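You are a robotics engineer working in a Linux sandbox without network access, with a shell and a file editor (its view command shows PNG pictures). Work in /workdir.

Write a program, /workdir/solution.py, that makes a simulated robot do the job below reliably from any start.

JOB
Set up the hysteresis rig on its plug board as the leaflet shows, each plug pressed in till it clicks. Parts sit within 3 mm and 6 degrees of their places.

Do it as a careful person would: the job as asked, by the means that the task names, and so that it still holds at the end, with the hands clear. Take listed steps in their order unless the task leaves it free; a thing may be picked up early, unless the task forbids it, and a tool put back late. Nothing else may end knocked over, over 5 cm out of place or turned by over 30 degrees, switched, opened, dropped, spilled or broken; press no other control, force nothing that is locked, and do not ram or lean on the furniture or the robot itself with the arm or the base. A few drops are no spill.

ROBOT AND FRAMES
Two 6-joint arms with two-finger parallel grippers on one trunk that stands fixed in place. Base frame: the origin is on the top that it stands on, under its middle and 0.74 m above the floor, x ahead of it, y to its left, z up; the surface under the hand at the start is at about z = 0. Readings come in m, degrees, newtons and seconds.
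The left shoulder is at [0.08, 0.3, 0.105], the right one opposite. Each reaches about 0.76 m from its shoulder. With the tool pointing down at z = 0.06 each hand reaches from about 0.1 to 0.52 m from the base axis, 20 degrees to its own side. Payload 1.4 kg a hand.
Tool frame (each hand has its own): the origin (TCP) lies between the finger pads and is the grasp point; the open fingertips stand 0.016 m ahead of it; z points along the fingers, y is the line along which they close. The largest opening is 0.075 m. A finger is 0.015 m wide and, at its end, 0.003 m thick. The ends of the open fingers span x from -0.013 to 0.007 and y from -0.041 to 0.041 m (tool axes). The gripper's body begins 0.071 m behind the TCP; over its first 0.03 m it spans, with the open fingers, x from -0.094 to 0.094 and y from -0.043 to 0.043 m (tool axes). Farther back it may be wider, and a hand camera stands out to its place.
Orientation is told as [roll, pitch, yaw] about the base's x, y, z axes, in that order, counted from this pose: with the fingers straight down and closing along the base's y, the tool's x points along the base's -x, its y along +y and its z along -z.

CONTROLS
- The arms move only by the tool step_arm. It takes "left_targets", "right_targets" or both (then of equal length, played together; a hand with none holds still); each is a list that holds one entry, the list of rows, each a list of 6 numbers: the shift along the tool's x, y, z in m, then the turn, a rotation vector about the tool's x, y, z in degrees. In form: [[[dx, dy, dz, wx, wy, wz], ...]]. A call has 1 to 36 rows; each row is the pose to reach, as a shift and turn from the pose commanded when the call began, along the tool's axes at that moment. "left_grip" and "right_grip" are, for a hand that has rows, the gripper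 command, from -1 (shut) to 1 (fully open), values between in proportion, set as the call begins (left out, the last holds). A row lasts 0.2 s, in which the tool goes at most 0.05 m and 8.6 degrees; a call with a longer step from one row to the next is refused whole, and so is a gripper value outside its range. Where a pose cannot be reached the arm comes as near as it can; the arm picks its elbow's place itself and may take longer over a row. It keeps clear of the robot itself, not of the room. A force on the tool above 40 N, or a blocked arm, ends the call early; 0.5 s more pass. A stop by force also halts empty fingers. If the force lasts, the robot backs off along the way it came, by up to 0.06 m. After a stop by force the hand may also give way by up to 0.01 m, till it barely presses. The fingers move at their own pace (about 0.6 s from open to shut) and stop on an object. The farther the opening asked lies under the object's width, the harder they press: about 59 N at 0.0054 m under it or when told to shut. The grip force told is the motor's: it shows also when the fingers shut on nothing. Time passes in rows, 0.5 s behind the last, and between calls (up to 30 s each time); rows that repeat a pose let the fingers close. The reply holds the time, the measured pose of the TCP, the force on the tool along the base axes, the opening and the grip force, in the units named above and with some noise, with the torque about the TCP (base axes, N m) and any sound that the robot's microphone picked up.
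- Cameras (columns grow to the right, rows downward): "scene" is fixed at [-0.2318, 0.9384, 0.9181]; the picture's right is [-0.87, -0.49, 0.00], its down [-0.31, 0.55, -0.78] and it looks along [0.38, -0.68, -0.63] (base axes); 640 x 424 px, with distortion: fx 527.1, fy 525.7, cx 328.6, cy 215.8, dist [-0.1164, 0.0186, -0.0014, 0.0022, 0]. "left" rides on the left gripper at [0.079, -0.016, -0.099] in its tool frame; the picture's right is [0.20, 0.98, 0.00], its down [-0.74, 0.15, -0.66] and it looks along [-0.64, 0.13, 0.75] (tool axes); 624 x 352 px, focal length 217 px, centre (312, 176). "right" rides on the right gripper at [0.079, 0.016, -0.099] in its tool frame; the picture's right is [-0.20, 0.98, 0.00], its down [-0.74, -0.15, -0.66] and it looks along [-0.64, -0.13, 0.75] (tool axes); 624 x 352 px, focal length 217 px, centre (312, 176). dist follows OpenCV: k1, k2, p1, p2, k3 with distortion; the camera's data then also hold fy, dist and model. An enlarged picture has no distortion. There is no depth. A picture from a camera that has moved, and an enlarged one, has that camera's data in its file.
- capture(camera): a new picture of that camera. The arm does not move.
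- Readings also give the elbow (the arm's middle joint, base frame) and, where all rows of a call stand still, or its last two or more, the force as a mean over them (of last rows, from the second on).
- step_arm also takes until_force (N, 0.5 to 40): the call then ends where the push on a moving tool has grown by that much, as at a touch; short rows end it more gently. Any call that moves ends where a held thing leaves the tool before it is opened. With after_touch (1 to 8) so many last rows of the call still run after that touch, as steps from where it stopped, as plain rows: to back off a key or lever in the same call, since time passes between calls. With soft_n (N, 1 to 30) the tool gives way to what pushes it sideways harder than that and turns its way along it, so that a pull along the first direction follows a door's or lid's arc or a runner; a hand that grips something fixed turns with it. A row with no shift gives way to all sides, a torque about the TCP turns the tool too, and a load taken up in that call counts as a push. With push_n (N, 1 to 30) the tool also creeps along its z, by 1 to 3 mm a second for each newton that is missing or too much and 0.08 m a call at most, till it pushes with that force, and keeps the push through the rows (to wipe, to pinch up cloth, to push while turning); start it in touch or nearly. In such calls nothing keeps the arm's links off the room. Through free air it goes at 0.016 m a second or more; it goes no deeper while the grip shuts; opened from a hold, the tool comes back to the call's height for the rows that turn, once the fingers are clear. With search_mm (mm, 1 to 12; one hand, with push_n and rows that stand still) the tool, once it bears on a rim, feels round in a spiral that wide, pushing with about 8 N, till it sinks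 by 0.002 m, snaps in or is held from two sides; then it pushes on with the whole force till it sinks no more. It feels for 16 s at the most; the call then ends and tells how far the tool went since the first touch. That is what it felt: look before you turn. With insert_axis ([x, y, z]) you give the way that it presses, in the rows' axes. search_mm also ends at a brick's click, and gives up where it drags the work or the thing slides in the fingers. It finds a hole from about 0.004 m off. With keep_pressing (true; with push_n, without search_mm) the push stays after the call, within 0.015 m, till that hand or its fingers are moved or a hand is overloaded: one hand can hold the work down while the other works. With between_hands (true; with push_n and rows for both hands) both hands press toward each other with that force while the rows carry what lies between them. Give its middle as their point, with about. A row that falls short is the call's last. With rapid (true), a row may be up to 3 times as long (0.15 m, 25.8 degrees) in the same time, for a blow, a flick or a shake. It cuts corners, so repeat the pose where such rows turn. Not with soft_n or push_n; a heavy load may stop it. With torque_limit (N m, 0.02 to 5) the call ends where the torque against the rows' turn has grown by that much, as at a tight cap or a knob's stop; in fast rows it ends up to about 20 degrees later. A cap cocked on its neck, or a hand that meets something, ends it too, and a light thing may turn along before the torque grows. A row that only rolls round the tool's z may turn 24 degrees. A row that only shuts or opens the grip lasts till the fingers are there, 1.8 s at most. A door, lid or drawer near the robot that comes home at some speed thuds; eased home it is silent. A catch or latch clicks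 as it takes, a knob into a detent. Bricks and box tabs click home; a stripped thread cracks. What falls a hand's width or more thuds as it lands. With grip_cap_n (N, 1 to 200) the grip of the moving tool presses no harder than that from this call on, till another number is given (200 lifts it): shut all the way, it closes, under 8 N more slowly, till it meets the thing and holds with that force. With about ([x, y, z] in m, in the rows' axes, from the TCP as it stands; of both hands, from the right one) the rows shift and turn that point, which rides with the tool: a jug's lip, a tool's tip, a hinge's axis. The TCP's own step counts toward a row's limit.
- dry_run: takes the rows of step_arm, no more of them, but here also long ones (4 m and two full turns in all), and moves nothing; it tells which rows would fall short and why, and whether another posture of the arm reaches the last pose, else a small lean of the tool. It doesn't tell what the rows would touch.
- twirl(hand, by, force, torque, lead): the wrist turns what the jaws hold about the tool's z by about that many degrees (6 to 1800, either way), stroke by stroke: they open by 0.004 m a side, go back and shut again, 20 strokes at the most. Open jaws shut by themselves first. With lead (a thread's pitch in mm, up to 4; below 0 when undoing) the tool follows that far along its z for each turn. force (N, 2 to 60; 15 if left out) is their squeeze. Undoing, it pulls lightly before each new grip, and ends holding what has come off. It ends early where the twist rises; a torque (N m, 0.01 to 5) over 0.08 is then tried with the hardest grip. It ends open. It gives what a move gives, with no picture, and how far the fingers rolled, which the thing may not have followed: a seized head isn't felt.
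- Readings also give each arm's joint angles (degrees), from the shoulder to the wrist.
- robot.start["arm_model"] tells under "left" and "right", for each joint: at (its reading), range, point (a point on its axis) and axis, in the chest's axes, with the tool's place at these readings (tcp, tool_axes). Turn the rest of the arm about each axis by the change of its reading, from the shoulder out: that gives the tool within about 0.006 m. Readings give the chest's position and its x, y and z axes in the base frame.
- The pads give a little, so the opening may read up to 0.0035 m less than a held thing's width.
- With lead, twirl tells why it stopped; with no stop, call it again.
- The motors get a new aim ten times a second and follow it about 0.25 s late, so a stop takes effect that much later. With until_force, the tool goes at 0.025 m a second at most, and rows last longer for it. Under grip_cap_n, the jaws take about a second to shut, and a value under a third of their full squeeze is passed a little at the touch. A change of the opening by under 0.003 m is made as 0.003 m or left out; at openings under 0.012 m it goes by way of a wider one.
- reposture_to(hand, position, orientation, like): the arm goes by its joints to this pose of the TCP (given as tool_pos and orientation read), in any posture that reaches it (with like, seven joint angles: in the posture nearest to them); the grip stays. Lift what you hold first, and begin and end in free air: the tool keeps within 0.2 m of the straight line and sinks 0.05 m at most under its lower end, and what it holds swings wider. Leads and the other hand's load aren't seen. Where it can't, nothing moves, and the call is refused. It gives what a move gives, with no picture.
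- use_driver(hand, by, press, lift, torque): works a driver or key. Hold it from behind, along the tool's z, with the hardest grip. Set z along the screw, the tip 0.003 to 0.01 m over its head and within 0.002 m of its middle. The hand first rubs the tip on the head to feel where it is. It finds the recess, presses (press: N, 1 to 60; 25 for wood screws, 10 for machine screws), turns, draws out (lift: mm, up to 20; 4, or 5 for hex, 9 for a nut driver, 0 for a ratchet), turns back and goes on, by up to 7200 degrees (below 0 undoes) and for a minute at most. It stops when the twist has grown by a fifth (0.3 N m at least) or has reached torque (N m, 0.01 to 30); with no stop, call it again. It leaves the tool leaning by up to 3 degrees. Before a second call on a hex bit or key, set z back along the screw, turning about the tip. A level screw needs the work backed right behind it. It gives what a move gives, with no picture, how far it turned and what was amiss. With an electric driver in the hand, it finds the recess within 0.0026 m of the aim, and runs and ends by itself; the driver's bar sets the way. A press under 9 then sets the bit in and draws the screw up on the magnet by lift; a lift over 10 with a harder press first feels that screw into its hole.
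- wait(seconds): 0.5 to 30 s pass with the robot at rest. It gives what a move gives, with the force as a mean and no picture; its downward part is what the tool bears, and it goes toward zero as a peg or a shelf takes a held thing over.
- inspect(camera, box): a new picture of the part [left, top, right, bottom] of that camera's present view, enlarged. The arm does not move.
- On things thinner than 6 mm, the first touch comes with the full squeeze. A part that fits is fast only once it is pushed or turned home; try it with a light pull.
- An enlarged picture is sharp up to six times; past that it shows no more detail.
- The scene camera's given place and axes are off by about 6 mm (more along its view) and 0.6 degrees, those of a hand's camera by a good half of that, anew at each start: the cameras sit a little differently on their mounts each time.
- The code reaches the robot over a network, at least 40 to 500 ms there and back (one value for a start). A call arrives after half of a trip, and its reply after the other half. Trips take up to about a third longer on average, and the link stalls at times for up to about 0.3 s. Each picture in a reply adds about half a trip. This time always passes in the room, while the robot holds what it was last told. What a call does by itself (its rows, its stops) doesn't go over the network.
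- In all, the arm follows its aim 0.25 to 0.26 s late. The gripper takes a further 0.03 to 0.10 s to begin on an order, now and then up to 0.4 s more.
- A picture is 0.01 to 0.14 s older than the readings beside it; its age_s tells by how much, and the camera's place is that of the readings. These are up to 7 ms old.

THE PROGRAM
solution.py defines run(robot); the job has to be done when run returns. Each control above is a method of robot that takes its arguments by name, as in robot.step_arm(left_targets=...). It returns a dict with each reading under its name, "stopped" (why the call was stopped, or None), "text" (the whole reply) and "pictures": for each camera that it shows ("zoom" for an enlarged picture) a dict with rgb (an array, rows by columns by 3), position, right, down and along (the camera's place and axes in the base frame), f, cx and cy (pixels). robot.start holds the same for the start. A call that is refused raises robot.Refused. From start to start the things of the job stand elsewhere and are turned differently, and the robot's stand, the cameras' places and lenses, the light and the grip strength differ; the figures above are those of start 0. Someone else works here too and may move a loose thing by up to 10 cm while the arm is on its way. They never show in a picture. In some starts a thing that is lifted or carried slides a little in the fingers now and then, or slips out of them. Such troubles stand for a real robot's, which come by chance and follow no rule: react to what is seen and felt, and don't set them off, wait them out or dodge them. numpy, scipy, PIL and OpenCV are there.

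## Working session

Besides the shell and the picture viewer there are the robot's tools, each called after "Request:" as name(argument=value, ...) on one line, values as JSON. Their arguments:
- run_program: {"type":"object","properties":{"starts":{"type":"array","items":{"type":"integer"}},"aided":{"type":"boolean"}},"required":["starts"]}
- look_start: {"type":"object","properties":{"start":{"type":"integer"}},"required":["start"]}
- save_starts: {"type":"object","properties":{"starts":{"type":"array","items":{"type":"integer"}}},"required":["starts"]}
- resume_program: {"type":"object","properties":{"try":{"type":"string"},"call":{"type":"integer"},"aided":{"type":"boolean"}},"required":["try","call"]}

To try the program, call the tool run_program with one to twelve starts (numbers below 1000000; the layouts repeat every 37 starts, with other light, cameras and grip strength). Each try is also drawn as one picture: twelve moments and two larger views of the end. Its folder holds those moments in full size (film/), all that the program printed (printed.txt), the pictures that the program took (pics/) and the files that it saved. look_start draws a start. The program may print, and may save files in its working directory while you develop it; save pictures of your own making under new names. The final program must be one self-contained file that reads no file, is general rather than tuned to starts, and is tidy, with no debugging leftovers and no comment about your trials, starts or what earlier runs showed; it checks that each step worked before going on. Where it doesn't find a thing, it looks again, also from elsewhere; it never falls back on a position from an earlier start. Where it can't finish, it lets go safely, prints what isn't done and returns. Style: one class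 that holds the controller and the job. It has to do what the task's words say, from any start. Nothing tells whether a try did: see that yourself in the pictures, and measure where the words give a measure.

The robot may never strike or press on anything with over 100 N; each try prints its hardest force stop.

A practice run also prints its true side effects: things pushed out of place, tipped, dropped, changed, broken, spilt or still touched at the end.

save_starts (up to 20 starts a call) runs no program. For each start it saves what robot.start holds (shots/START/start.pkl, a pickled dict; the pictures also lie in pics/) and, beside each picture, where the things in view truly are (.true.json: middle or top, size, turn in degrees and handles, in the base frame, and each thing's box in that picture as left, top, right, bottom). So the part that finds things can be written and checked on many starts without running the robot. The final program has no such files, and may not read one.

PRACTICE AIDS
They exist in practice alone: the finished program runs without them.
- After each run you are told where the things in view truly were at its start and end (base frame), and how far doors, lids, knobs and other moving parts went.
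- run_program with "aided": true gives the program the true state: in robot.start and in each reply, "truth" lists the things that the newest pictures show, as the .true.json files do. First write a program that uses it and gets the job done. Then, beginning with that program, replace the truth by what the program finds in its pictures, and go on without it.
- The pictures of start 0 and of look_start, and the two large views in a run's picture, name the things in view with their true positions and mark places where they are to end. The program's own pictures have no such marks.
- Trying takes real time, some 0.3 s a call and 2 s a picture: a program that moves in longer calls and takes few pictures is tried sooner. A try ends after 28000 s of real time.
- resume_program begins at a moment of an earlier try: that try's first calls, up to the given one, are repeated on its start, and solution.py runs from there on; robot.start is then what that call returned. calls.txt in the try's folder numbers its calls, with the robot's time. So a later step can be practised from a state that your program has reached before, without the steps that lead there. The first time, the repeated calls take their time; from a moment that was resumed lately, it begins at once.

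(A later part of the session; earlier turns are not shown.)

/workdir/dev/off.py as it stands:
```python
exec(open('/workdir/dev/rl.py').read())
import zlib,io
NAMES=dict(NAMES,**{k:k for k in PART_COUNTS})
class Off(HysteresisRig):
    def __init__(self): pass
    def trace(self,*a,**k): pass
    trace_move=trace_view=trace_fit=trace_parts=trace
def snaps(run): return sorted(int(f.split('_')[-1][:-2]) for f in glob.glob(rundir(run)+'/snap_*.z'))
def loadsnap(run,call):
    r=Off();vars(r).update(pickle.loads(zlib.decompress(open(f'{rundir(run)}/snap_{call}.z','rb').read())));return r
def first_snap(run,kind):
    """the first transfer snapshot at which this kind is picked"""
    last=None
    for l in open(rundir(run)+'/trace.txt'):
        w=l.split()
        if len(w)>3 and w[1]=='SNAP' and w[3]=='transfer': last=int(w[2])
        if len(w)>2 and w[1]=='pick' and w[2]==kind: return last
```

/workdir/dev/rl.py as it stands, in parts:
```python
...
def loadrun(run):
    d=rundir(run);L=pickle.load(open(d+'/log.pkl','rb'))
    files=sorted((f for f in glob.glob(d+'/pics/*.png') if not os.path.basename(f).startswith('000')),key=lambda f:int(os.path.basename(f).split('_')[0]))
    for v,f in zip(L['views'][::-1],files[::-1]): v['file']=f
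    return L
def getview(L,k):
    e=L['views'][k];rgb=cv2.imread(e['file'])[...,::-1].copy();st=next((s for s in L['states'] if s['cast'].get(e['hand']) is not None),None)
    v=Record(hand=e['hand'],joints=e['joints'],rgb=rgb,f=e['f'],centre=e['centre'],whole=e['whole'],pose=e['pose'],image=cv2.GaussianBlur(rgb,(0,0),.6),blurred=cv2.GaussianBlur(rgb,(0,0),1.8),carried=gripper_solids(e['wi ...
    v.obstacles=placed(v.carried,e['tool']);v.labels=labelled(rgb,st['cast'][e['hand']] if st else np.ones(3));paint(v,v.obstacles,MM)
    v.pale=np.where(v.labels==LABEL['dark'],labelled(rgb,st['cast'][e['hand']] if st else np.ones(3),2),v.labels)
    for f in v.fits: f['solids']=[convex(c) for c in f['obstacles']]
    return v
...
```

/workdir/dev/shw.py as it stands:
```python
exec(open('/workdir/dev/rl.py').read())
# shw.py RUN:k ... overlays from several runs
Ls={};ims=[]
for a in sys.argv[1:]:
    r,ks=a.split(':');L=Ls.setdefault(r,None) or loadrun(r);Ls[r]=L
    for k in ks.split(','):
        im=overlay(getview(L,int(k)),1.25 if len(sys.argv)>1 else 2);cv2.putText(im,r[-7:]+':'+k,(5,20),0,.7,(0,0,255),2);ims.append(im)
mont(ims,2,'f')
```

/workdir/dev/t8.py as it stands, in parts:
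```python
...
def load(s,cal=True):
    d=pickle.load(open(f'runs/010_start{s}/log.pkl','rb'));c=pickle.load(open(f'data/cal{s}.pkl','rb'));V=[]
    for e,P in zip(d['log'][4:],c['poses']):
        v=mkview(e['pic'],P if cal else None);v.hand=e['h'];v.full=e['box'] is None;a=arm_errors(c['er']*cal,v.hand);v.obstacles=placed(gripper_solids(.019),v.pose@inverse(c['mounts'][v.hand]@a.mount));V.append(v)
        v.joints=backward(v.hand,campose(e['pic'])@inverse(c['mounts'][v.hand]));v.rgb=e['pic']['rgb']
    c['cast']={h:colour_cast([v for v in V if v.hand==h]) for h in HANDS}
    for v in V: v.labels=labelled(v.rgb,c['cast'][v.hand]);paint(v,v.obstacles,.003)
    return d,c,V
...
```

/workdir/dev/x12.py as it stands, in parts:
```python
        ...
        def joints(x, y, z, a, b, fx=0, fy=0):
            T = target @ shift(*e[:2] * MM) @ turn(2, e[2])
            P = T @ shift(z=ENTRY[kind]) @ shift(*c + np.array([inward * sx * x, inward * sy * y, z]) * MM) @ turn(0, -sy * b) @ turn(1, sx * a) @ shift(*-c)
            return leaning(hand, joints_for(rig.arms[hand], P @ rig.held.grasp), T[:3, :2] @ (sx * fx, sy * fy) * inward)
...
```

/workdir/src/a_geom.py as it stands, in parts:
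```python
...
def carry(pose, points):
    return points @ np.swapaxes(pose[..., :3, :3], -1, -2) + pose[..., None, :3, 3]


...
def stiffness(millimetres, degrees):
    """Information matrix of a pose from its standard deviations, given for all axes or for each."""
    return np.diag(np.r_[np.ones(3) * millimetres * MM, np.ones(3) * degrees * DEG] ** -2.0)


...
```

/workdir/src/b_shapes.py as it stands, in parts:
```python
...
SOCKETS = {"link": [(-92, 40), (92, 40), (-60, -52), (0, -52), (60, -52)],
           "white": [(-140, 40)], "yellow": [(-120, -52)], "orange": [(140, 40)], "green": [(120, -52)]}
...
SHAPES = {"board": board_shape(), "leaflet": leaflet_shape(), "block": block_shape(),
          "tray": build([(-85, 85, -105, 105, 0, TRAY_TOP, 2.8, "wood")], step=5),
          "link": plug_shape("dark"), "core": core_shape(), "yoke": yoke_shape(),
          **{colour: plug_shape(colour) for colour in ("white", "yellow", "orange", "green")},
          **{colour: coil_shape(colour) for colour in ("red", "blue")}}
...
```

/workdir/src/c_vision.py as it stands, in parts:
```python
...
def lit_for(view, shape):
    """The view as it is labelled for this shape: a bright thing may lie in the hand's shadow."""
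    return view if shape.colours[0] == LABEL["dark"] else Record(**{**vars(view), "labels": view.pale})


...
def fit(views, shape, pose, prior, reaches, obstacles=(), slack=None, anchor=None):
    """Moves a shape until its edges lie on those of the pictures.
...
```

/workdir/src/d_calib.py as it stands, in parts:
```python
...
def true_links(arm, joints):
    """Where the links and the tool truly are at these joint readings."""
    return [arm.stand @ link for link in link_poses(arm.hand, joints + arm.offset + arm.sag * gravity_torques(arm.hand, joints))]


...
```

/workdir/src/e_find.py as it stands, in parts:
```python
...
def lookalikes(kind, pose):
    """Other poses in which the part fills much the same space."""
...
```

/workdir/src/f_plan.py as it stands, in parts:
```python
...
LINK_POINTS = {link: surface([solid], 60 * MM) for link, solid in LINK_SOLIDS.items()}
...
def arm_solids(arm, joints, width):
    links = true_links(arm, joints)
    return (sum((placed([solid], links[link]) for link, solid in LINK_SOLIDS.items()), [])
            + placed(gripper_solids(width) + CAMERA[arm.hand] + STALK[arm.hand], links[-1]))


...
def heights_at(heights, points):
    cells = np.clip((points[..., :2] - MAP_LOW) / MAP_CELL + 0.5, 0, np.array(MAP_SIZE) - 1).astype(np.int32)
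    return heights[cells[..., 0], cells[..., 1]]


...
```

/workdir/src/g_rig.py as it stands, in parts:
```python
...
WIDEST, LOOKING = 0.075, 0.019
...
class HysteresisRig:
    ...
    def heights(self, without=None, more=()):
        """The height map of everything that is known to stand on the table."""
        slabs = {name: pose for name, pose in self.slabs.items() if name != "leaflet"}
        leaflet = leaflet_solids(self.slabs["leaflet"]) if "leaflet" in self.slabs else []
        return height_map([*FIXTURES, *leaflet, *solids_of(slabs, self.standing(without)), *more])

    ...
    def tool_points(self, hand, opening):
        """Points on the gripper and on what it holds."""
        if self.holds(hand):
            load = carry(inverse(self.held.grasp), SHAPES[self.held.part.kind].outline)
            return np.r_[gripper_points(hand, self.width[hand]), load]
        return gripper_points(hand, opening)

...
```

```bash
cd /workdir; cat src/e_find.py
```

```text
# ---------------------------------------------------------------- finding things

CELL = 0.004
SURE, DOUBTFUL = 0.47, 0.2
PART_COUNTS = {"core": 1, "yoke": 1, "red": 1, "blue": 1, "orange": 1, "yellow": 1, "green": 1, "white": 1, "link": 5}
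LEVELS = (0.009, 0.02, 0.032, 0.044)
FLOOR_PLAN = np.moveaxis(np.mgrid[0.06:0.62:CELL, -0.66:0.66:CELL], 0, -1)
# White things beside the white board draw the first guess at its place aside.
NUDGES = sorted(itertools.product((0, -0.03, 0.03, -0.06, 0.06), (0, -0.03, 0.03)), key=np.linalg.norm)
CRADLE = cuboid(-55, 55, CRADLE_Y - 20, CRADLE_Y + 20, 0, 50)  # Its dark walls are easily taken for a plug.
UPRIGHTS = np.array([np.eye(4), turn(1, 180), turn(1, 90), turn(1, -90), turn(0, 90), turn(0, -90)])


def tally(views, points, solids=(), paper=()):
    """How much the views see of each colour at each point; white that may be the paper behind it is kept apart."""
    counts = np.zeros((len(points), len(LABEL)), np.float32)
    for view in views:
        eye = view.pose[:3, 3]
        pixels, depth = project(view, carry(inverse(view.pose), points))
        label = labels_at(view, pixels)
        seen = np.flatnonzero((label != LABEL["unseen"]) & (depth > 0.05) & (depth < 0.7))
        seen = seen[~hidden(eye, points[seen], solids)]
        white = seen[label[seen] == LABEL["white"]]
        label[white[hidden(eye, 3 * points[white] - 2 * eye, paper, 4 * MM)]] = LABEL["paper"]
        counts[seen, label[seen]] += np.minimum(view.f / depth[seen] / 1200, 1)
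    return counts


def slab_guesses(views, name, planes, yaws):
    """The likeliest places of a flat, plain rectangle whose top lies in one of the planes, best first."""
    cell, half, top = 0.007, SHAPES[name].half[:2], SHAPES[name].solids[0].corners[:, 2].max()
    grid = np.moveaxis(np.mgrid[-0.75:0.75:cell, -0.75:0.75:cell, 0:1], 0, -1)[:, :, 0]
    patch = np.moveaxis(np.mgrid[-40:41, -40:41, 0:1], 0, -1)[:, :, 0] * cell
    guesses = []
    for plane in planes:
        counts = tally(views, carry(plane, grid.reshape(-1, 3)))
        evidence = (counts[:, SHAPES[name].colours[0]] - counts[:, LABEL["table"]]) / (counts.sum(1) + 0.2)
        for yaw in yaws:
            beyond = (abs(carry(turn(2, -yaw), patch)[..., :2]) - half).max(2)
            template = np.where(beyond < 0, 1.0, -1.5 * (beyond < 0.028)) / (beyond < 0).sum()
            score = cv2.filter2D(evidence.reshape(grid.shape[:2]), -1, template, borderType=cv2.BORDER_CONSTANT)
            if name == "leaflet":
                score[:, abs(grid[0, :, 1]) > 0.01] = -9
            for i, j in np.argwhere((score == cv2.dilate(score, np.ones((15, 15)))) & (score > 0.2)):
                guesses.append((score[i, j], plane @ shift(*grid[i, j]) @ turn(2, yaw) @ shift(z=-top)))
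    kept = []
    for _, pose in sorted(guesses, key=lambda guess: -guess[0]):
        if pose[0, 3] < (0.75 if name == "leaflet" else 0.5) and all(apart(pose, other)[0] > 0.12 for other in kept):
            kept.append(pose)
    return kept


def solids_of(slabs, parts):
    return ([solid for name, pose in slabs.items() for solid in placed(SHAPES[name].solids, pose)]
            + [solid for part in parts for solid in placed(SHAPES[part.kind].solids, part.pose)])


def colour_map(views, slabs, parts):
    """For every cell of the table at a few heights: the share of the views that see each colour, and how little is seen."""
    paper = placed(SHAPES["board"].solids[:1], slabs["board"]) + placed(SHAPES["leaflet"].solids, slabs["leaflet"])
    points = np.concatenate([np.c_[FLOOR_PLAN.reshape(-1, 2), np.full(FLOOR_PLAN.size // 2, z)] for z in LEVELS])
    counts = tally(views, points, solids_of(slabs, parts), paper)
    total = counts.sum(1, keepdims=True) + 0.25
    shares = counts / total
    shares[:, LABEL["white"]] = counts[:, LABEL["white"]] / (total[:, 0] - 0.8 * counts[:, LABEL["paper"]])
    x, _, z = carry(inverse(slabs["leaflet"]), points).T
    free = ((abs(x) > 0.23) | (z > -0.015)) & (clearance(points, FIXTURES) > 0)
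    unseen = (free & (clearance(points, solids_of(slabs, parts)) > 0)) / total[:, 0].astype(float) ** 2
    return Record(points=points, shares=shares * free[:, None], unseen=unseen / unseen.sum())


def spots(colours, kind, taken):
    """The places where the colours suggest a part of this kind, likeliest first."""
    share = colours.shares[:, SHAPES[kind].colours[0]].copy()
    likely = np.flatnonzero(share > 0.2)
    if len(likely):
        share[likely[clearance(colours.points[likely], taken) < 4 * MM]] = 0
    share = share.reshape(len(LEVELS), *FLOOR_PLAN.shape[:2])
    size = SHAPES[kind].half.max() / CELL
    plan = np.minimum(share.max(0) / 0.8, 1) ** 3
    inner, outer = cv2.GaussianBlur(plan, (0, 0), 0.55 * size), cv2.GaussianBlur(plan, (0, 0), 1.6 * size)
    score = inner - 1.3 * outer
    found = []
    for i, j in np.argwhere((score == cv2.dilate(score, np.ones((7, 7)))) & (score > 0.04)):
        column = share[:, max(i - 3, 0):i + 4, max(j - 3, 0):j + 4].sum((1, 2)) ** 4
        found.append((score[i, j], np.r_[FLOOR_PLAN[i, j], column @ LEVELS / (column.sum() + 1e-9)]))
    return [spot for _, spot in sorted(found, key=lambda entry: -entry[0])]


def best_views(views, point, solids, count):
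    """The sharpest views of a point, each from another side."""
    ranked = []
    for view in views:
        pixel, depth = project(view, carry(inverse(view.pose), point[None]))
        if (0.06 < depth[0] < 0.7 and in_picture(view, pixel, 0.012 * view.f / depth[0])[0]
                and labels_at(view, pixel)[0] != LABEL["unseen"]
                and not hidden(view.pose[:3, 3], point[None], solids, 0, 0.012)[0]):
            ranked.append((view.f / depth[0], view))
    chosen = []
    for _, view in sorted(ranked, key=lambda entry: -entry[0]):
        if all(np.linalg.norm(view.pose[:3, 3] - other.pose[:3, 3]) > 0.01 for other in chosen):
            chosen.append(view)
    return chosen[:count]


def ground_height(points, slabs):
    """The height of what lies under each point; the slabs' sides are taken as steep slopes."""
    height = np.zeros(points.shape[:-1])
    for name, top in (("tray", TRAY_TOP), ("block", BLOCK_TOP), ("board", BOARD_TOP)):
        inside = (SHAPES[name].half[:2] - abs(carry(inverse(slabs[name]), points)[..., :2])).min(-1)
        height = np.maximum(height, np.minimum(2 * (inside - 1.5 * MM), top * MM))
    return height


def plug_seats(slabs):
    """The poses of plugs pressed into the block's sockets and into the board's, each with the slab's name."""
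    return [(name, slabs[name] @ shift(x * MM, y * MM, top * MM))
            for name, top, sockets in (("block", BLOCK_TOP, BLOCK_SOCKETS), ("board", BOARD_TOP, sum(SOCKETS.values(), [])))
            for x, y in sockets]


def unsteadiness(shape, pose, solids):
    """By how many millimetres a loose part in this pose would float, cut into something or overhang its support."""
    points = carry(pose, shape.skin)
    gaps = np.minimum(clearance(points, solids), points[:, 2])
    touching = points[gaps < max(gaps.min(), 0) + 2.5 * MM] - carry(pose, shape.middle[None])
    overhanging = -(touching @ turn(2, np.arange(0, 360, 15))[:, :3, 0].T).max(0).min()
    return (max(abs(gaps.min()) - 1.5 * MM, 0) + max(overhanging - 2 * MM, 0)) / MM


def lookalikes(kind, pose):
    """Other poses in which the part fills much the same space."""
    middle = SHAPES[kind].middle
    turns = [turn(0, 180)] + [turn(0, 90), turn(0, -90)] * (kind in SOCKETS)
    if kind == "core":
        turns += [turn(1, 90), turn(1, -90)]
    return [pose @ shift(*middle) @ change @ shift(*-middle) for change in turns]


def recognise(views, kind, spot, slabs, solids, rng, hints=()):
    """The pose near this spot in which a part of this kind explains the pictures best, or None."""
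    shape = SHAPES[kind]
    views = [lit_for(view, shape) for view in best_views(views, spot, solids, 6)]
    if len(views) < 2:
        return None
    near = [s for s in solids if clearance(spot[None], [s])[0] < 0.05 or kind not in SOCKETS]
    own = np.isin(np.arange(len(LABEL)), [shape.colours[0], LABEL["unseen"]])
    on_white = kind == "white" and ground_height(spot[None], slabs)[0] > (BOARD_TOP - 1) * MM
    distances = []
    for view in views:
        size = 2 * round(0.002 * view.f / np.linalg.norm(view.pose[:3, 3] - spot)) + 1
        inside = cv2.morphologyEx(own[view.labels].astype(np.uint8), cv2.MORPH_CLOSE, np.ones((size, size), np.uint8))
        distances.append(np.pad(cv2.distanceTransform(1 - inside, cv2.DIST_L2, 3)[1:-1, 1:-1], 1))

    def mismatch(poses):
        """How badly the part would match the patch of its colour in the pictures: about 0 at best."""
        inner, outer, costs = carry(poses, shape.inner), carry(poses, shape.outer), []
        for view, distance in zip(views, distances):
            beyond = []
            for points in (inner, outer):
                pixels, depth = project(view, carry(inverse(view.pose), points))
                beyond.append(np.clip((sample(distance, pixels) - 1) * depth / view.f / (3 * MM), 0, 1))
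            out = beyond[0] > 0.25
            beyond[0][out] = np.where(hidden(view.pose[:3, 3], inner[out], near), 0.25, beyond[0][out])
            costs.append(beyond[0].mean(1) + (0.05 if on_white else 0.6) * np.maximum(0.55 - beyond[1].mean(1), -0.05))
        return np.mean(np.sort(costs, axis=0)[:max(2, len(views) - 1)], axis=0)

    def scattered(poses, millimetres, yaw, tilt):
        """The poses shaken by about so much, and set down on the ground."""
        change = turn(2, rng.normal(0, yaw, len(poses)))
        for axis in (0, 1):
            change = change @ turn(axis, rng.normal(0, tilt, len(poses)) * (rng.random(len(poses)) < 0.5))
        middles = carry(poses, shape.middle[None])[:, 0]
        poses = change @ poses
        poses[:, :3, 3] += middles + rng.normal(0, millimetres * MM, middles.shape) - carry(poses, shape.middle[None])[:, 0]
        points = carry(poses, shape.outline)
        poses[:, 2, 3] += (ground_height(points, slabs) - points[..., 2]).max(1)
        return poses

    def distinct(poses, count):
        kept, outlines = [], []
        for pose in poses[np.argsort(mismatch(poses))[:400]]:
            outline = carry(pose, shape.outline)
            gaps = (np.linalg.norm(outline[::4, None] - other, axis=2).min(1).max() for other in outlines)
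            if len(kept) < count and all(gap > 9 * MM for gap in gaps):
                kept.append(pose)
                outlines.append(outline)
        return np.array(kept)

    def tried(pose):
        found = fit(views, shape, pose, stiffness(3, 6), (4, 2.5, 1.5, 1), solids, stiffness(0.5, 0.3))
        misfit = mismatch(found.pose[None])[0] + min(unsteadiness(shape, found.pose, solids) / 25, 0.3)
        cradled = kind != "core" and clearance(carry(inverse(slabs["board"]) @ found.pose, shape.middle[None]), [CRADLE])[0] < 0
        found.kind, found.on, found.merit = kind, None, found.score - misfit - 0.25 * cradled
        found.evidence = (found.merit - 0.15) * found.count ** 0.5
        return found

    count = 2400
    tilts = rng.normal(0, np.where(np.arange(count) % 2, 3, 35))
    starts = (shift(*spot) @ turn(2, rng.uniform(0, 360, count)) @ turn(0, tilts) @ turn(2, 90 * rng.integers(0, 2, count))
              @ UPRIGHTS[rng.integers(0, 6, count)] @ shift(*-shape.middle))
    spread = 4 if kind in SOCKETS else 9
    poses = distinct(scattered(starts, spread, 0, 0), 12)
    for size, count in ((1, 8), (0.5, 5)):
        poses = distinct(np.r_[poses, scattered(np.repeat(poses, 60, 0), size * spread * 0.6, size * 12, size * 12)], count)
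    best = max(map(tried, [*poses, *hints]), key=lambda trial: trial.evidence)
    others = [best.pose] + lookalikes(kind, best.pose) if best.merit > 0 else []
    return max([best, *map(tried, others)], key=lambda trial: trial.evidence)


def seated_plug(views, name, seat, solids):
    """The plug that the pictures show in this socket, or None."""
    inside = carry(seat, np.mgrid[-4:5:8, -12:13:6, 16:25:8].reshape(3, -1).T * MM)
    counts = tally(views, inside, solids).sum(0)
    kind = max(SOCKETS, key=lambda kind: counts[SHAPES[kind].colours[0]])
    if counts[SHAPES[kind].colours[0]] < 0.3 * counts.sum():
        return None
    views = best_views(views, inside.mean(0), solids, 6)
    found = fit(views, SHAPES[kind], seat, stiffness(0.4, 0.7), (3, 2, 1), solids, stiffness(0.7, 0.3))
    found.kind, found.on, found.merit = kind, name, found.score + 0.1
    return found if found.score > 0.42 else None


def find_parts(views, colours, slabs, known, former, rng):
    """The parts that the pictures show besides the known ones; they are sought first where they formerly were."""
    def lacking(kind):
        return PART_COUNTS[kind] - sum(thing.kind == kind for thing in known + sure)

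    def is_new(thing, others):
        return all(np.linalg.norm(middle_of(thing) - middle_of(other)) > 0.017 for other in known + others)

    def likeliest():
        """The sure things, and the best of the doubtful ones as far as some are lacking."""
        chosen = list(sure)
        for thing in sorted(doubtful, key=lambda thing: -thing.merit):
            if sum(other.kind == thing.kind for other in known + chosen) < PART_COUNTS[thing.kind] and is_new(thing, chosen):
                chosen.append(thing)
        return chosen

    def solids_for(kind):
        return solids_of(slabs, known + [thing for thing in likeliest() if thing.kind != kind or thing.merit > SURE])

    def seek(kind, spot, hints=()):
        thing = recognise(views, kind, spot, slabs, solids_for(kind), rng, hints) if lacking(kind) > 0 else None
        if thing and thing.merit > DOUBTFUL and is_new(thing, sure):
            (sure if thing.merit > SURE else doubtful).append(thing)

    sure, doubtful = [], []
    for name, seat in plug_seats(slabs):
        if all(apart(seat, thing.pose)[0] > 0.02 for thing in known):
            plug = seated_plug(views, name, seat, solids_of(slabs, known + sure))
            if plug and lacking(plug.kind) > 0:
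                sure.append(plug)
    for old in former:
        if is_new(old, sure):
            seek(old.kind, middle_of(old), [old.pose])
    for attempt, kind in itertools.product(range(3), PART_COUNTS):
        for spot in spots(colours, kind, solids_for(kind))[:lacking(kind) + 3 + attempt] if lacking(kind) > 0 else ():
            seek(kind, spot)
    return likeliest()


def middle_of(thing):
    return carry(thing.pose, SHAPES[thing.kind].middle[None])[0]


def settled(kind, pose, slabs):
    """The pose set level on the ground if it nearly is; a coil counts as upright whichever end is up."""
    shape = SHAPES[kind]
    if kind in COILS and pose[2, 2] < -0.7:
        pose = pose @ turn(0, 180)
    axis = abs(pose[2, :3]).argmax()
    lean = np.cross(pose[2, :3], np.eye(3)[axis] * np.sign(pose[2, axis]))
    righting = pose_of(np.r_[0, 0, 0, -unit(lean) * np.arcsin(np.linalg.norm(lean))])
    level = pose @ shift(*shape.middle) @ righting @ shift(*-shape.middle)
    points = carry(level, shape.outline)
    lowest = points[points[:, 2] < points[:, 2].min() + 2 * MM]
    ground = ground_height(lowest, slabs)
    rise = np.median(ground) - points[:, 2].min()
    if np.linalg.norm(lean) > 0.14 or abs(rise) > 4 * MM or (abs(ground - np.median(ground)) > MM).mean() > 0.2:
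        return pose
    return shift(z=rise) @ level
```

View /workdir/viz/f.png

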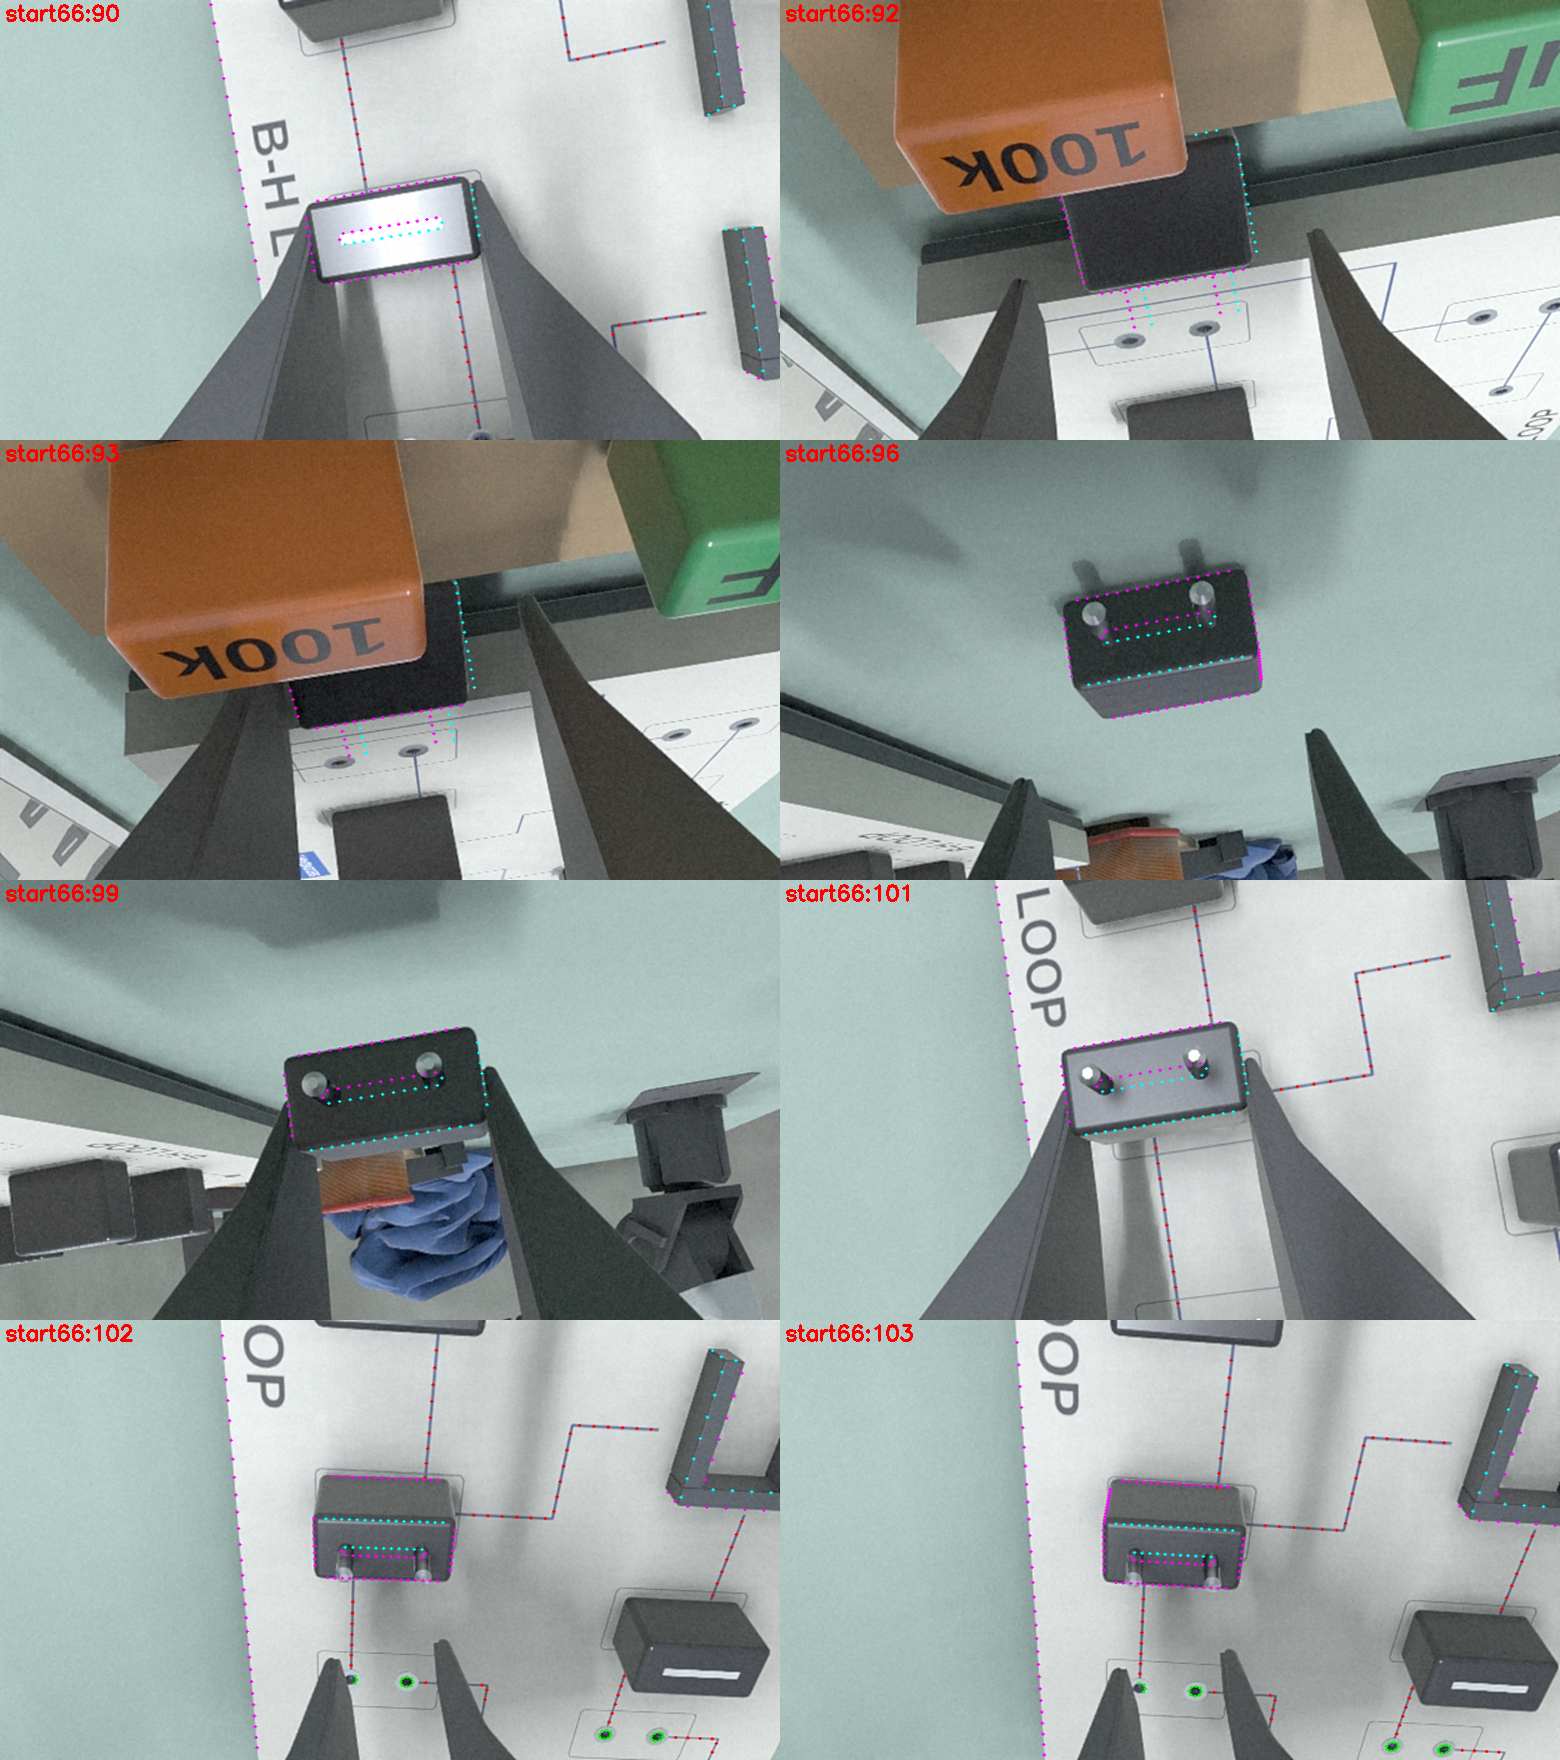

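```bash
cd /workdir; export OMP_NUM_THREADS=1; cat > dev/z1.py <<'EOF'
exec(open('/workdir/dev/rl.py').read())
# end-for-end evidence in near views
rows=[]
def ev(v,kind,pose,solids):
    f=fit([lit_for(v,SHAPES[kind])],SHAPES[kind],pose,stiffness(0.3,0.5),(1.5,1),solids);return f.score*(f.count+5),f.count
for run in sys.argv[2:]:
    L=loadrun(run);last=None
    for k,e in enumerate(L['views']):
        fs=[f for f in e['fits'] if f['kind'] in SOCKETS]
        if not fs: continue
        v=getview(L,k);f=fs[0];on=any(g['kind'] in('block','board') for g in e['fits'])
        a=ev(v,f['kind'],f['pose'],f['solids']);b=ev(v,f['kind'],lookalikes(f['kind'],f['pose'])[0],f['solids'])
        rows.append((run,k,f['kind'],f['tag'][:4],on,e['state'],*a,*b))
pickle.dump(rows,open(sys.argv[1],'wb'))
EOF
(python dev/z1.py /tmp/z1a.pkl 047_start{66,64,101,63,69,71} 042_start{41,45,50} &  python dev/z1.py /tmp/z1b.pkl 047_start{88,54,68,95,65,72} 042_start{51,56,58}; wait); cat > /tmp/a.py <<'EOF'
import pickle,numpy as np
R=pickle.load(open('/tmp/z1a.pkl','rb'))+pickle.load(open('/tmp/z1b.pkl','rb'))
np.set_printoptions(precision=1,suppress=True,linewidth=160)
for p0 in (0.2,0.3,0.4):
  print('p0',p0)
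  d=lambda r:(r[6]-p0*r[7])-(r[8]-p0*r[9])
  bad=[r for r in R if r[0]=='047_start66' and 91<=r[1]<=103];print(' bad',np.array([d(r) for r in bad]))
  for kind in('link','white','yellow','orange','green'):
    for tag in('','held'):
      for on in (False,True):
        x=np.array([d(r) for r in R if r not in bad and r[2]==kind and r[3]==tag and r[4]==on])
        if len(x) and p0==.3: print(' ',kind,tag,on,len(x),np.percentile(x,[0,2,10,25,50,75,100]))
EOF
python /tmp/a.py
```

```text
p0 0.2
 bad [-2.3 -1.5 -0.4 -6.3 -4.7 -5.5 -1.7 -2.8 -1.8 -1.7 -2.1 -5.9 -4.9]
p0 0.3
 bad [-3.4 -2.3 -1.  -8.3 -5.  -6.4 -2.7 -4.1 -3.5 -3.4 -3.7 -7.2 -6.4]
  link  False 215 [-9.3 -0.4  3.2  4.2  5.4  7.5 12.6]
  link  True 246 [-0.2  5.2  7.8 10.  12.7 14.2 20.2]
  link held False 178 [ 1.2  2.5  4.   4.8  7.7  9.8 17.4]
  link held True 330 [-5.2 -0.8  3.9  5.8  7.8 11.  14.4]
  white  False 39 [-1.8 -1.3 -0.5  0.1  1.   3.6  9.5]
  white  True 60 [-2.7 -2.1 -0.3  1.1  3.1  4.   6.2]
  white held False 36 [-0.3 -0.2  0.1  0.8  3.8  5.2 10.1]
  white held True 72 [-0.6 -0.4  0.   0.6  2.3  4.3  7.9]
  yellow  False 54 [-1.9 -1.5 -0.   0.3  2.2  5.9 10.1]
  yellow  True 51 [-1.1 -0.1  0.4  0.9  2.1  3.   6.4]
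  yellow held False 42 [-1.7 -0.7  0.   0.5  2.6  4.6  9. ]
  yellow held True 69 [-0.7 -0.5 -0.   0.4  2.1  3.5  5.3]
  orange  False 27 [-4.1 -3.9 -1.9 -0.1  1.   4.5  8.9]
  orange  True 52 [-1.1 -0.7 -0.   1.3  2.5  2.9  5.8]
  orange held False 30 [-1.3 -1.  -0.3  1.2  2.9  3.5  7.6]
  orange held True 79 [-0.4 -0.4 -0.1  0.7  2.4  3.4  5.7]
  green  False 30 [-0.8 -0.7 -0.   0.2  2.5  5.2  7. ]
  green  True 52 [-1.2 -0.5  1.2  2.6  3.   3.6  6.2]
  green held False 31 [-0.8 -0.3  0.   0.7  1.9  3.   5.4]
  green held True 64 [-0.9 -0.6 -0.   0.9  2.1  2.8  6.1]
p0 0.4
 bad [ -4.5  -3.1  -1.7 -10.3  -5.3  -7.3  -3.8  -5.3  -5.2  -5.   -5.4  -8.5  -7.8]
```

```bash
cd /workdir; export OMP_NUM_THREADS=1; cat > /tmp/a.py <<'EOF'
import pickle,numpy as np
R=pickle.load(open('/tmp/z1a.pkl','rb'))+pickle.load(open('/tmp/z1b.pkl','rb'))
d=lambda r:(r[6]-.3*r[7])-(r[8]-.3*r[9])
for r in R:
    if d(r)<-1.6 and not (r[0]=='047_start66' and 91<=r[1]<=103): print(r[:6],round(d(r),1),[round(d(q),1) for q in R if q[0]==r[0] and abs(q[1]-r[1])<4])
EOF
python /tmp/a.py
```

```text
('047_start66', 110, 'white', '', False, 18) -1.8 [np.float64(4.6), np.float64(5.2), np.float64(-0.8), np.float64(-1.8), np.float64(-0.5), np.float64(0.3), np.float64(0.7)]
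('047_start69', 115, 'white', '', True, 21) -2.3 [np.float64(0.0), np.float64(0.0), np.float64(0.0), np.float64(-2.3), np.float64(3.5), np.float64(4.2), np.float64(3.0)]
('047_start69', 147, 'orange', '', False, 32) -3.8 [np.float64(5.9), np.float64(5.9), np.float64(7.6), np.float64(-3.8), np.float64(-0.8), np.float64(0.0), np.float64(-0.5)]
('042_start41', 60, 'link', '', False, 4) -4.5 [np.float64(10.0), np.float64(11.9), np.float64(11.9), np.float64(-4.5)]
('042_start41', 161, 'white', '', True, 18) -2.7 [np.float64(2.3), np.float64(3.0), np.float64(1.5), np.float64(-2.7)]
('042_start41', 235, 'yellow', '', False, 25) -1.9 [np.float64(7.0), np.float64(-0.6), np.float64(0.7), np.float64(-1.9), np.float64(-1.7), np.float64(0.5), np.float64(0.9)]
('042_start41', 236, 'yellow', 'held', False, 25) -1.7 [np.float64(-0.6), np.float64(0.7), np.float64(-1.9), np.float64(-1.7), np.float64(0.5), np.float64(0.9), np.float64(1.3)]
('042_start45', 82, 'link', '', False, 11) -9.3 [np.float64(3.3), np.float64(5.0), np.float64(3.5), np.float64(-9.3), np.float64(4.6), np.float64(0.6), np.float64(5.3)]
('047_start54', 124, 'orange', '', False, 24) -4.1 [np.float64(0.9), np.float64(2.8), np.float64(2.7), np.float64(-4.1), np.float64(0.6), np.float64(1.2), np.float64(-0.3)]
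('047_start68', 134, 'link', '', False, 13) -5.4 [np.float64(7.3), np.float64(4.3), np.float64(4.2), np.float64(-5.4), np.float64(-1.6), np.float64(7.2), np.float64(11.5)]
('047_start72', 78, 'link', 'held', True, 9) -5.2 [np.float64(4.4), np.float64(4.2), np.float64(3.1), np.float64(-5.2), np.float64(-4.3), np.float64(6.4), np.float64(7.1)]
('047_start72', 79, 'link', 'held', True, 9) -4.3 [np.float64(4.2), np.float64(3.1), np.float64(-5.2), np.float64(-4.3), np.float64(6.4), np.float64(7.1), np.float64(6.3)]
('047_start72', 102, 'link', 'held', True, 17) -2.9 [np.float64(5.3), np.float64(4.3), np.float64(4.0), np.float64(-2.9), np.float64(-0.9), np.float64(3.8), np.float64(2.8)]
('042_start56', 90, 'link', 'held', True, 13) -4.8 [np.float64(4.6), np.float64(4.8), np.float64(4.5), np.float64(-4.8), np.float64(-0.7), np.float64(-1.2), np.float64(2.4)]
('042_start56', 102, 'link', 'held', True, 17) -2.1 [np.float64(4.0), np.float64(4.0), np.float64(4.2), np.float64(-2.1), np.float64(0.1), np.float64(-0.7), np.float64(6.2)]
('042_start56', 118, 'orange', '', False, 22) -2.7 [np.float64(2.4), np.float64(5.0), np.float64(5.3), np.float64(-2.7), np.float64(0.5), np.float64(0.2), np.float64(0.4)]
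```

```bash
cd /workdir; export OMP_NUM_THREADS=1; python dev/shw.py 042_start41:60 042_start45:82 047_start68:134 047_start72:78 042_start56:90 047_start54:124
```

```text
(no output)
```

View /workdir/viz/f.png

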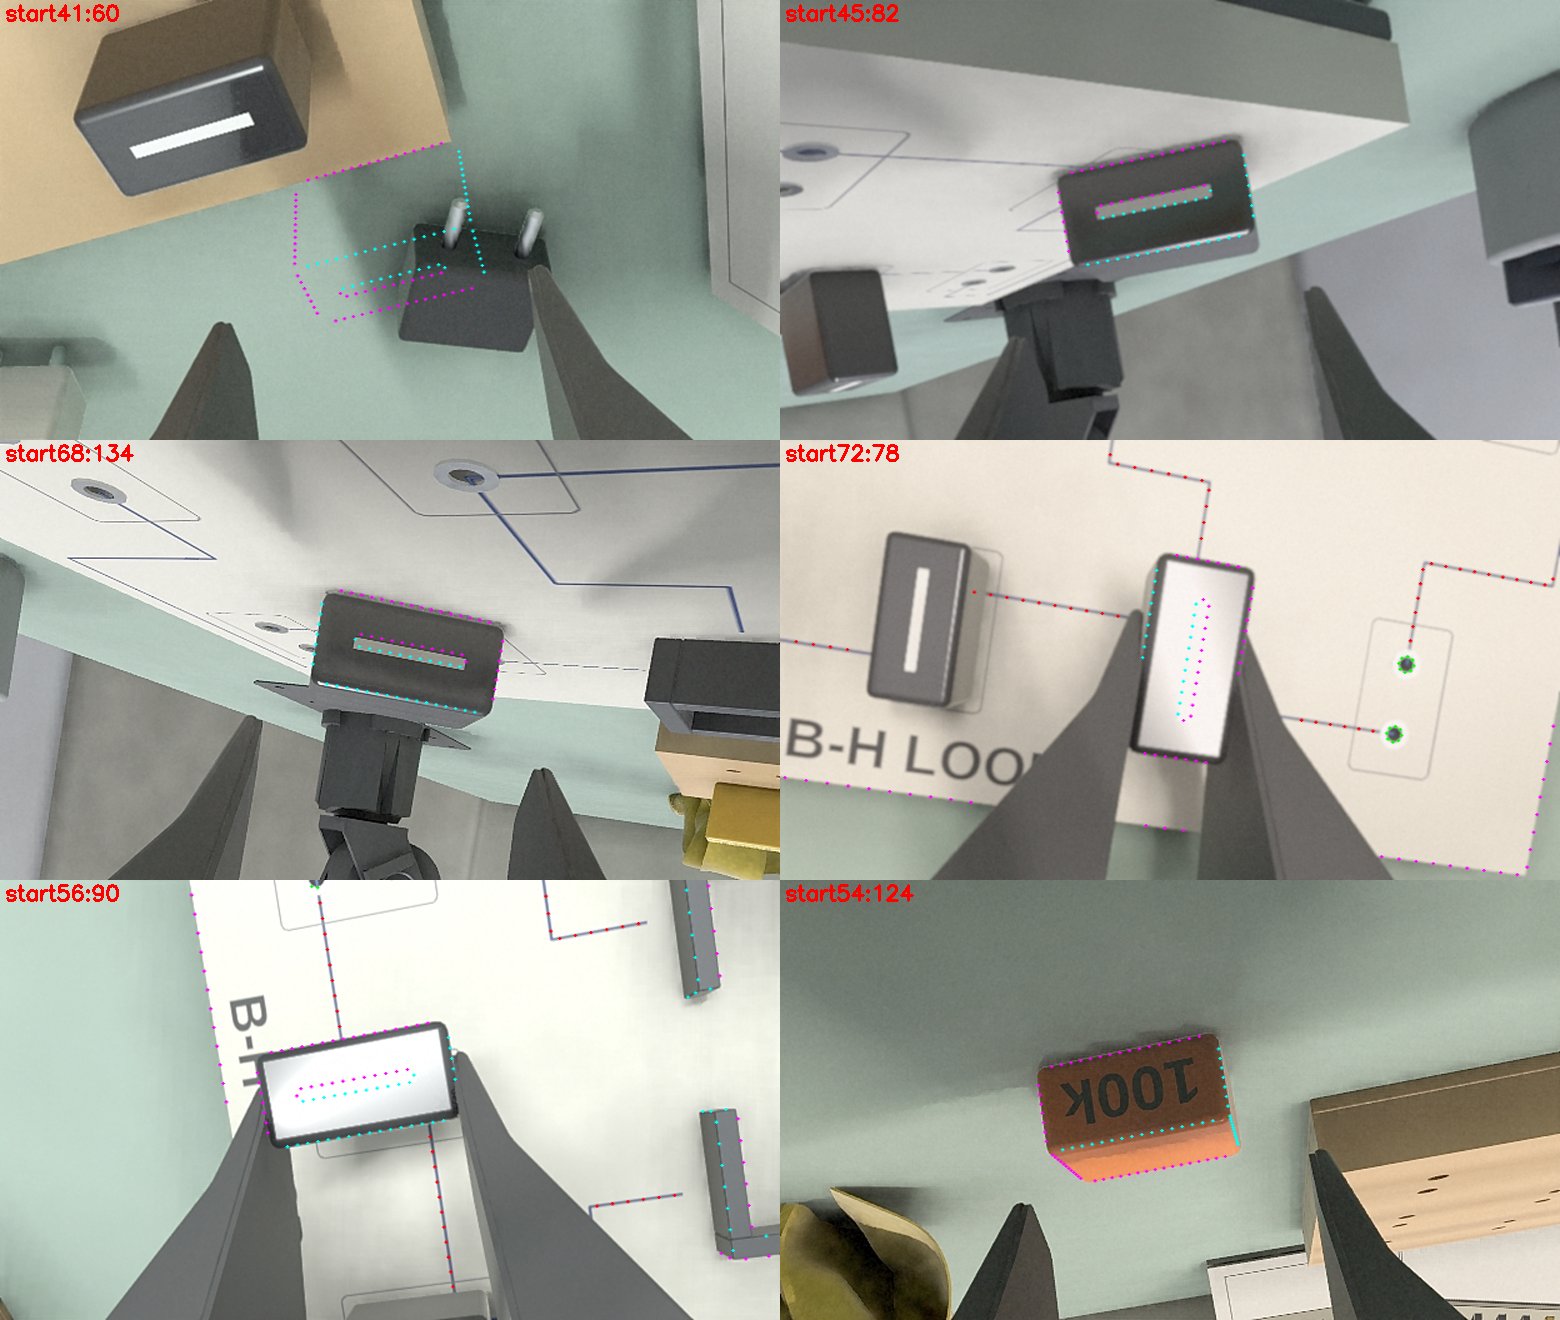

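```bash
cd /workdir; export OMP_NUM_THREADS=1; grep -H "poked" runs/03[5-9]*/trace.txt runs/04*/trace.txt | cut -c1-120; grep -h " press " runs/04[1-7]*/trace.txt | awk '{print $3,$4}' | sort | uniq -c; cat > /tmp/a.py <<'EOF'
exec(open('/workdir/dev/off.py').read())
r=loadsnap('047_start71',241)
h='right';arm=r.arms[h];q=r.joints[h]
pts=r.tool_points(h,LOOKING)
H=r.heights(more=arm_solids(r.arms['left'],r.joints['left'],r.width['left']))
L=true_links(arm,q[None])
for name,P in (('tool',carry(L[-1],pts)[0]),('l3',carry(L[3],LINK_POINTS[3])[0]),('l2',carry(L[2],LINK_POINTS[2])[0])):
    m=P[:,2]<heights_at(H,P);print(name,P[m]*1000,heights_at(H,P)[m])
print(r.slabs['board'][:3,3]*1000, r.errors.round(2))
print(arm.stand)
EOF
python /tmp/a.py; cat src/d_calib.py
```

```text
runs/035_start0/trace.txt:561 poked clicked=True height=1.05
runs/035_start3/trace.txt:567 poked clicked=True height=0.758
runs/037_start15/trace.txt:183 poked clicked=True height=0.443
runs/038_start12/trace.txt:274 poked clicked=True height=1.18
runs/041_start11/trace.txt:678 poked clicked=True height=0.907
runs/041_start17/trace.txt:204 poked clicked=True height=-0.0136
runs/041_start7/trace.txt:320 poked clicked=True height=0.566
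runs/041_start7/trace.txt:1175 poked clicked=True height=1.12
runs/042_start41/trace.txt:686 poked clicked=True height=-0.926
runs/047_start66/trace.txt:534 poked clicked=False height=-2.99
     27 depth=12 clicked=True
    177 depth=16 clicked=True
     33 depth=20 clicked=True
      7 depth=24 clicked=True
      3 depth=28 clicked=True
      4 depth=32 clicked=False
      3 depth=32 clicked=True
      5 depth=36 clicked=False
      2 depth=36 clicked=True
      3 depth=8 clicked=True
tool [[ 40.27   7.55 146.58]] [0.4]
l3 [] []
l2 [[ 45.45 -50.19 240.45]
 [ 43.54 -43.49 368.16]] [0.4 0.4]
[335.69  64.87   0.  ] [-0.   -0.   -1.39  0.06 -0.79  0.    0.69  0.22 -0.02  1.62  0.91  0.23  0.   -0.44  0.1  -0.12  0.59  0.   -0.65  0.15 -0.53  0.23 -0.19 -0.05  0.19  0.06 -0.3   1.25
  0.28  0.63  0.   -0.66  0.41 -0.56  0.59  0.    0.34 -0.58  0.67  0.37  0.06 -0.18]
[[ 1.   -0.   -0.02 -0.  ]
 [-0.    1.   -0.   -0.  ]
 [ 0.02  0.    1.   -0.01]
 [ 0.    0.    0.    1.  ]]
# ---------------------------------------------------------------- where the hands truly are

STAND_SPREAD = np.r_[5 * MM, 5 * MM, 5 * MM, 1.5 * DEG, 1.5 * DEG, 0.5 * DEG]
OFFSET_SPREAD = 2.0
SAG, SAG_SPREAD = np.array([0, 0.05, 0.06, 0.22, 0.9, 0]), np.array([0, 0.04, 0.05, 0.2, 0.5, 0])
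MOUNT_SPREAD = np.r_[4 * MM, 4 * MM, 5 * MM, 0.35 * DEG, 0.35 * DEG, 0.35 * DEG]
ERROR_COUNT = 42


def arm_errors(errors, hand):
    """The stand's pose, the joints' offsets and sag, and the camera's shift, from errors counted in their spreads."""
    own = errors[6 + 18 * HANDS.index(hand):]
    return Record(hand=hand, stand=pose_of(errors[:6] * STAND_SPREAD), offset=own[:6] * OFFSET_SPREAD,
                  sag=SAG + own[6:12] * SAG_SPREAD, mount=pose_of(own[12:18] * MOUNT_SPREAD))


def true_links(arm, joints):
    """Where the links and the tool truly are at these joint readings."""
    return [arm.stand @ link for link in link_poses(arm.hand, joints + arm.offset + arm.sag * gravity_torques(arm.hand, joints))]


def true_tool(arm, joints):
    return true_links(arm, joints)[-1]


def joints_for(arm, tool):
    """The joint readings at which the tool truly has this pose."""
    joints = backward(arm.hand, inverse(arm.stand) @ tool) - arm.offset
    return joints - arm.sag * gravity_torques(arm.hand, joints)


def calibrate(errors, slabs, sightings, mounts):
    """The errors and the slabs' places that best explain the sightings of the slabs."""
    names = list(slabs)
    groups = []
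    for hand, name in itertools.product(HANDS, names):
        own = [s for s in sightings if (s.hand, s.name) == (hand, name)]
        if own:
            groups.append((hand, name, *(np.array([getattr(s, key) for s in own]) for key in ("joints", "seen", "root"))))

    def places(x):
        return {name: slabs[name] @ shift(*step[:2] * 0.1) @ turn(2, step[2] * 20)
                for name, step in zip(names, x[ERROR_COUNT:].reshape(-1, 3))}

    def misses(x):
        arms, place, result = {hand: arm_errors(x, hand) for hand in HANDS}, places(x), []
        for hand, name, joints, seen, root in groups:
            miss = inverse(place[name]) @ true_tool(arms[hand], joints) @ mounts[hand] @ arms[hand].mount @ seen
            twist = np.c_[miss[:, :3, 3], (miss - miss.swapaxes(1, 2))[:, (2, 0, 1), (1, 2, 0)] / 2]
            result.append((root @ twist[..., None])[..., 0])
        return np.concatenate(result)

    x = np.r_[errors, np.zeros(3 * len(names))]
    for bound in (300, 30, 10, 5, 4, 4):
        miss = misses(x)
        weight = np.repeat(1 / (1 + (miss ** 2).sum(1) / bound ** 2), 6)
        jacobian = np.stack([(misses(x + step) - miss).ravel() * 1e3 for step in np.eye(len(x)) * 1e-3], 1)
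        x = x - np.linalg.solve((jacobian.T * weight) @ jacobian + np.eye(len(x)), jacobian.T @ (weight * miss.ravel()) + x)
    return x[:ERROR_COUNT], places(x), np.linalg.norm(misses(x), axis=1)
```

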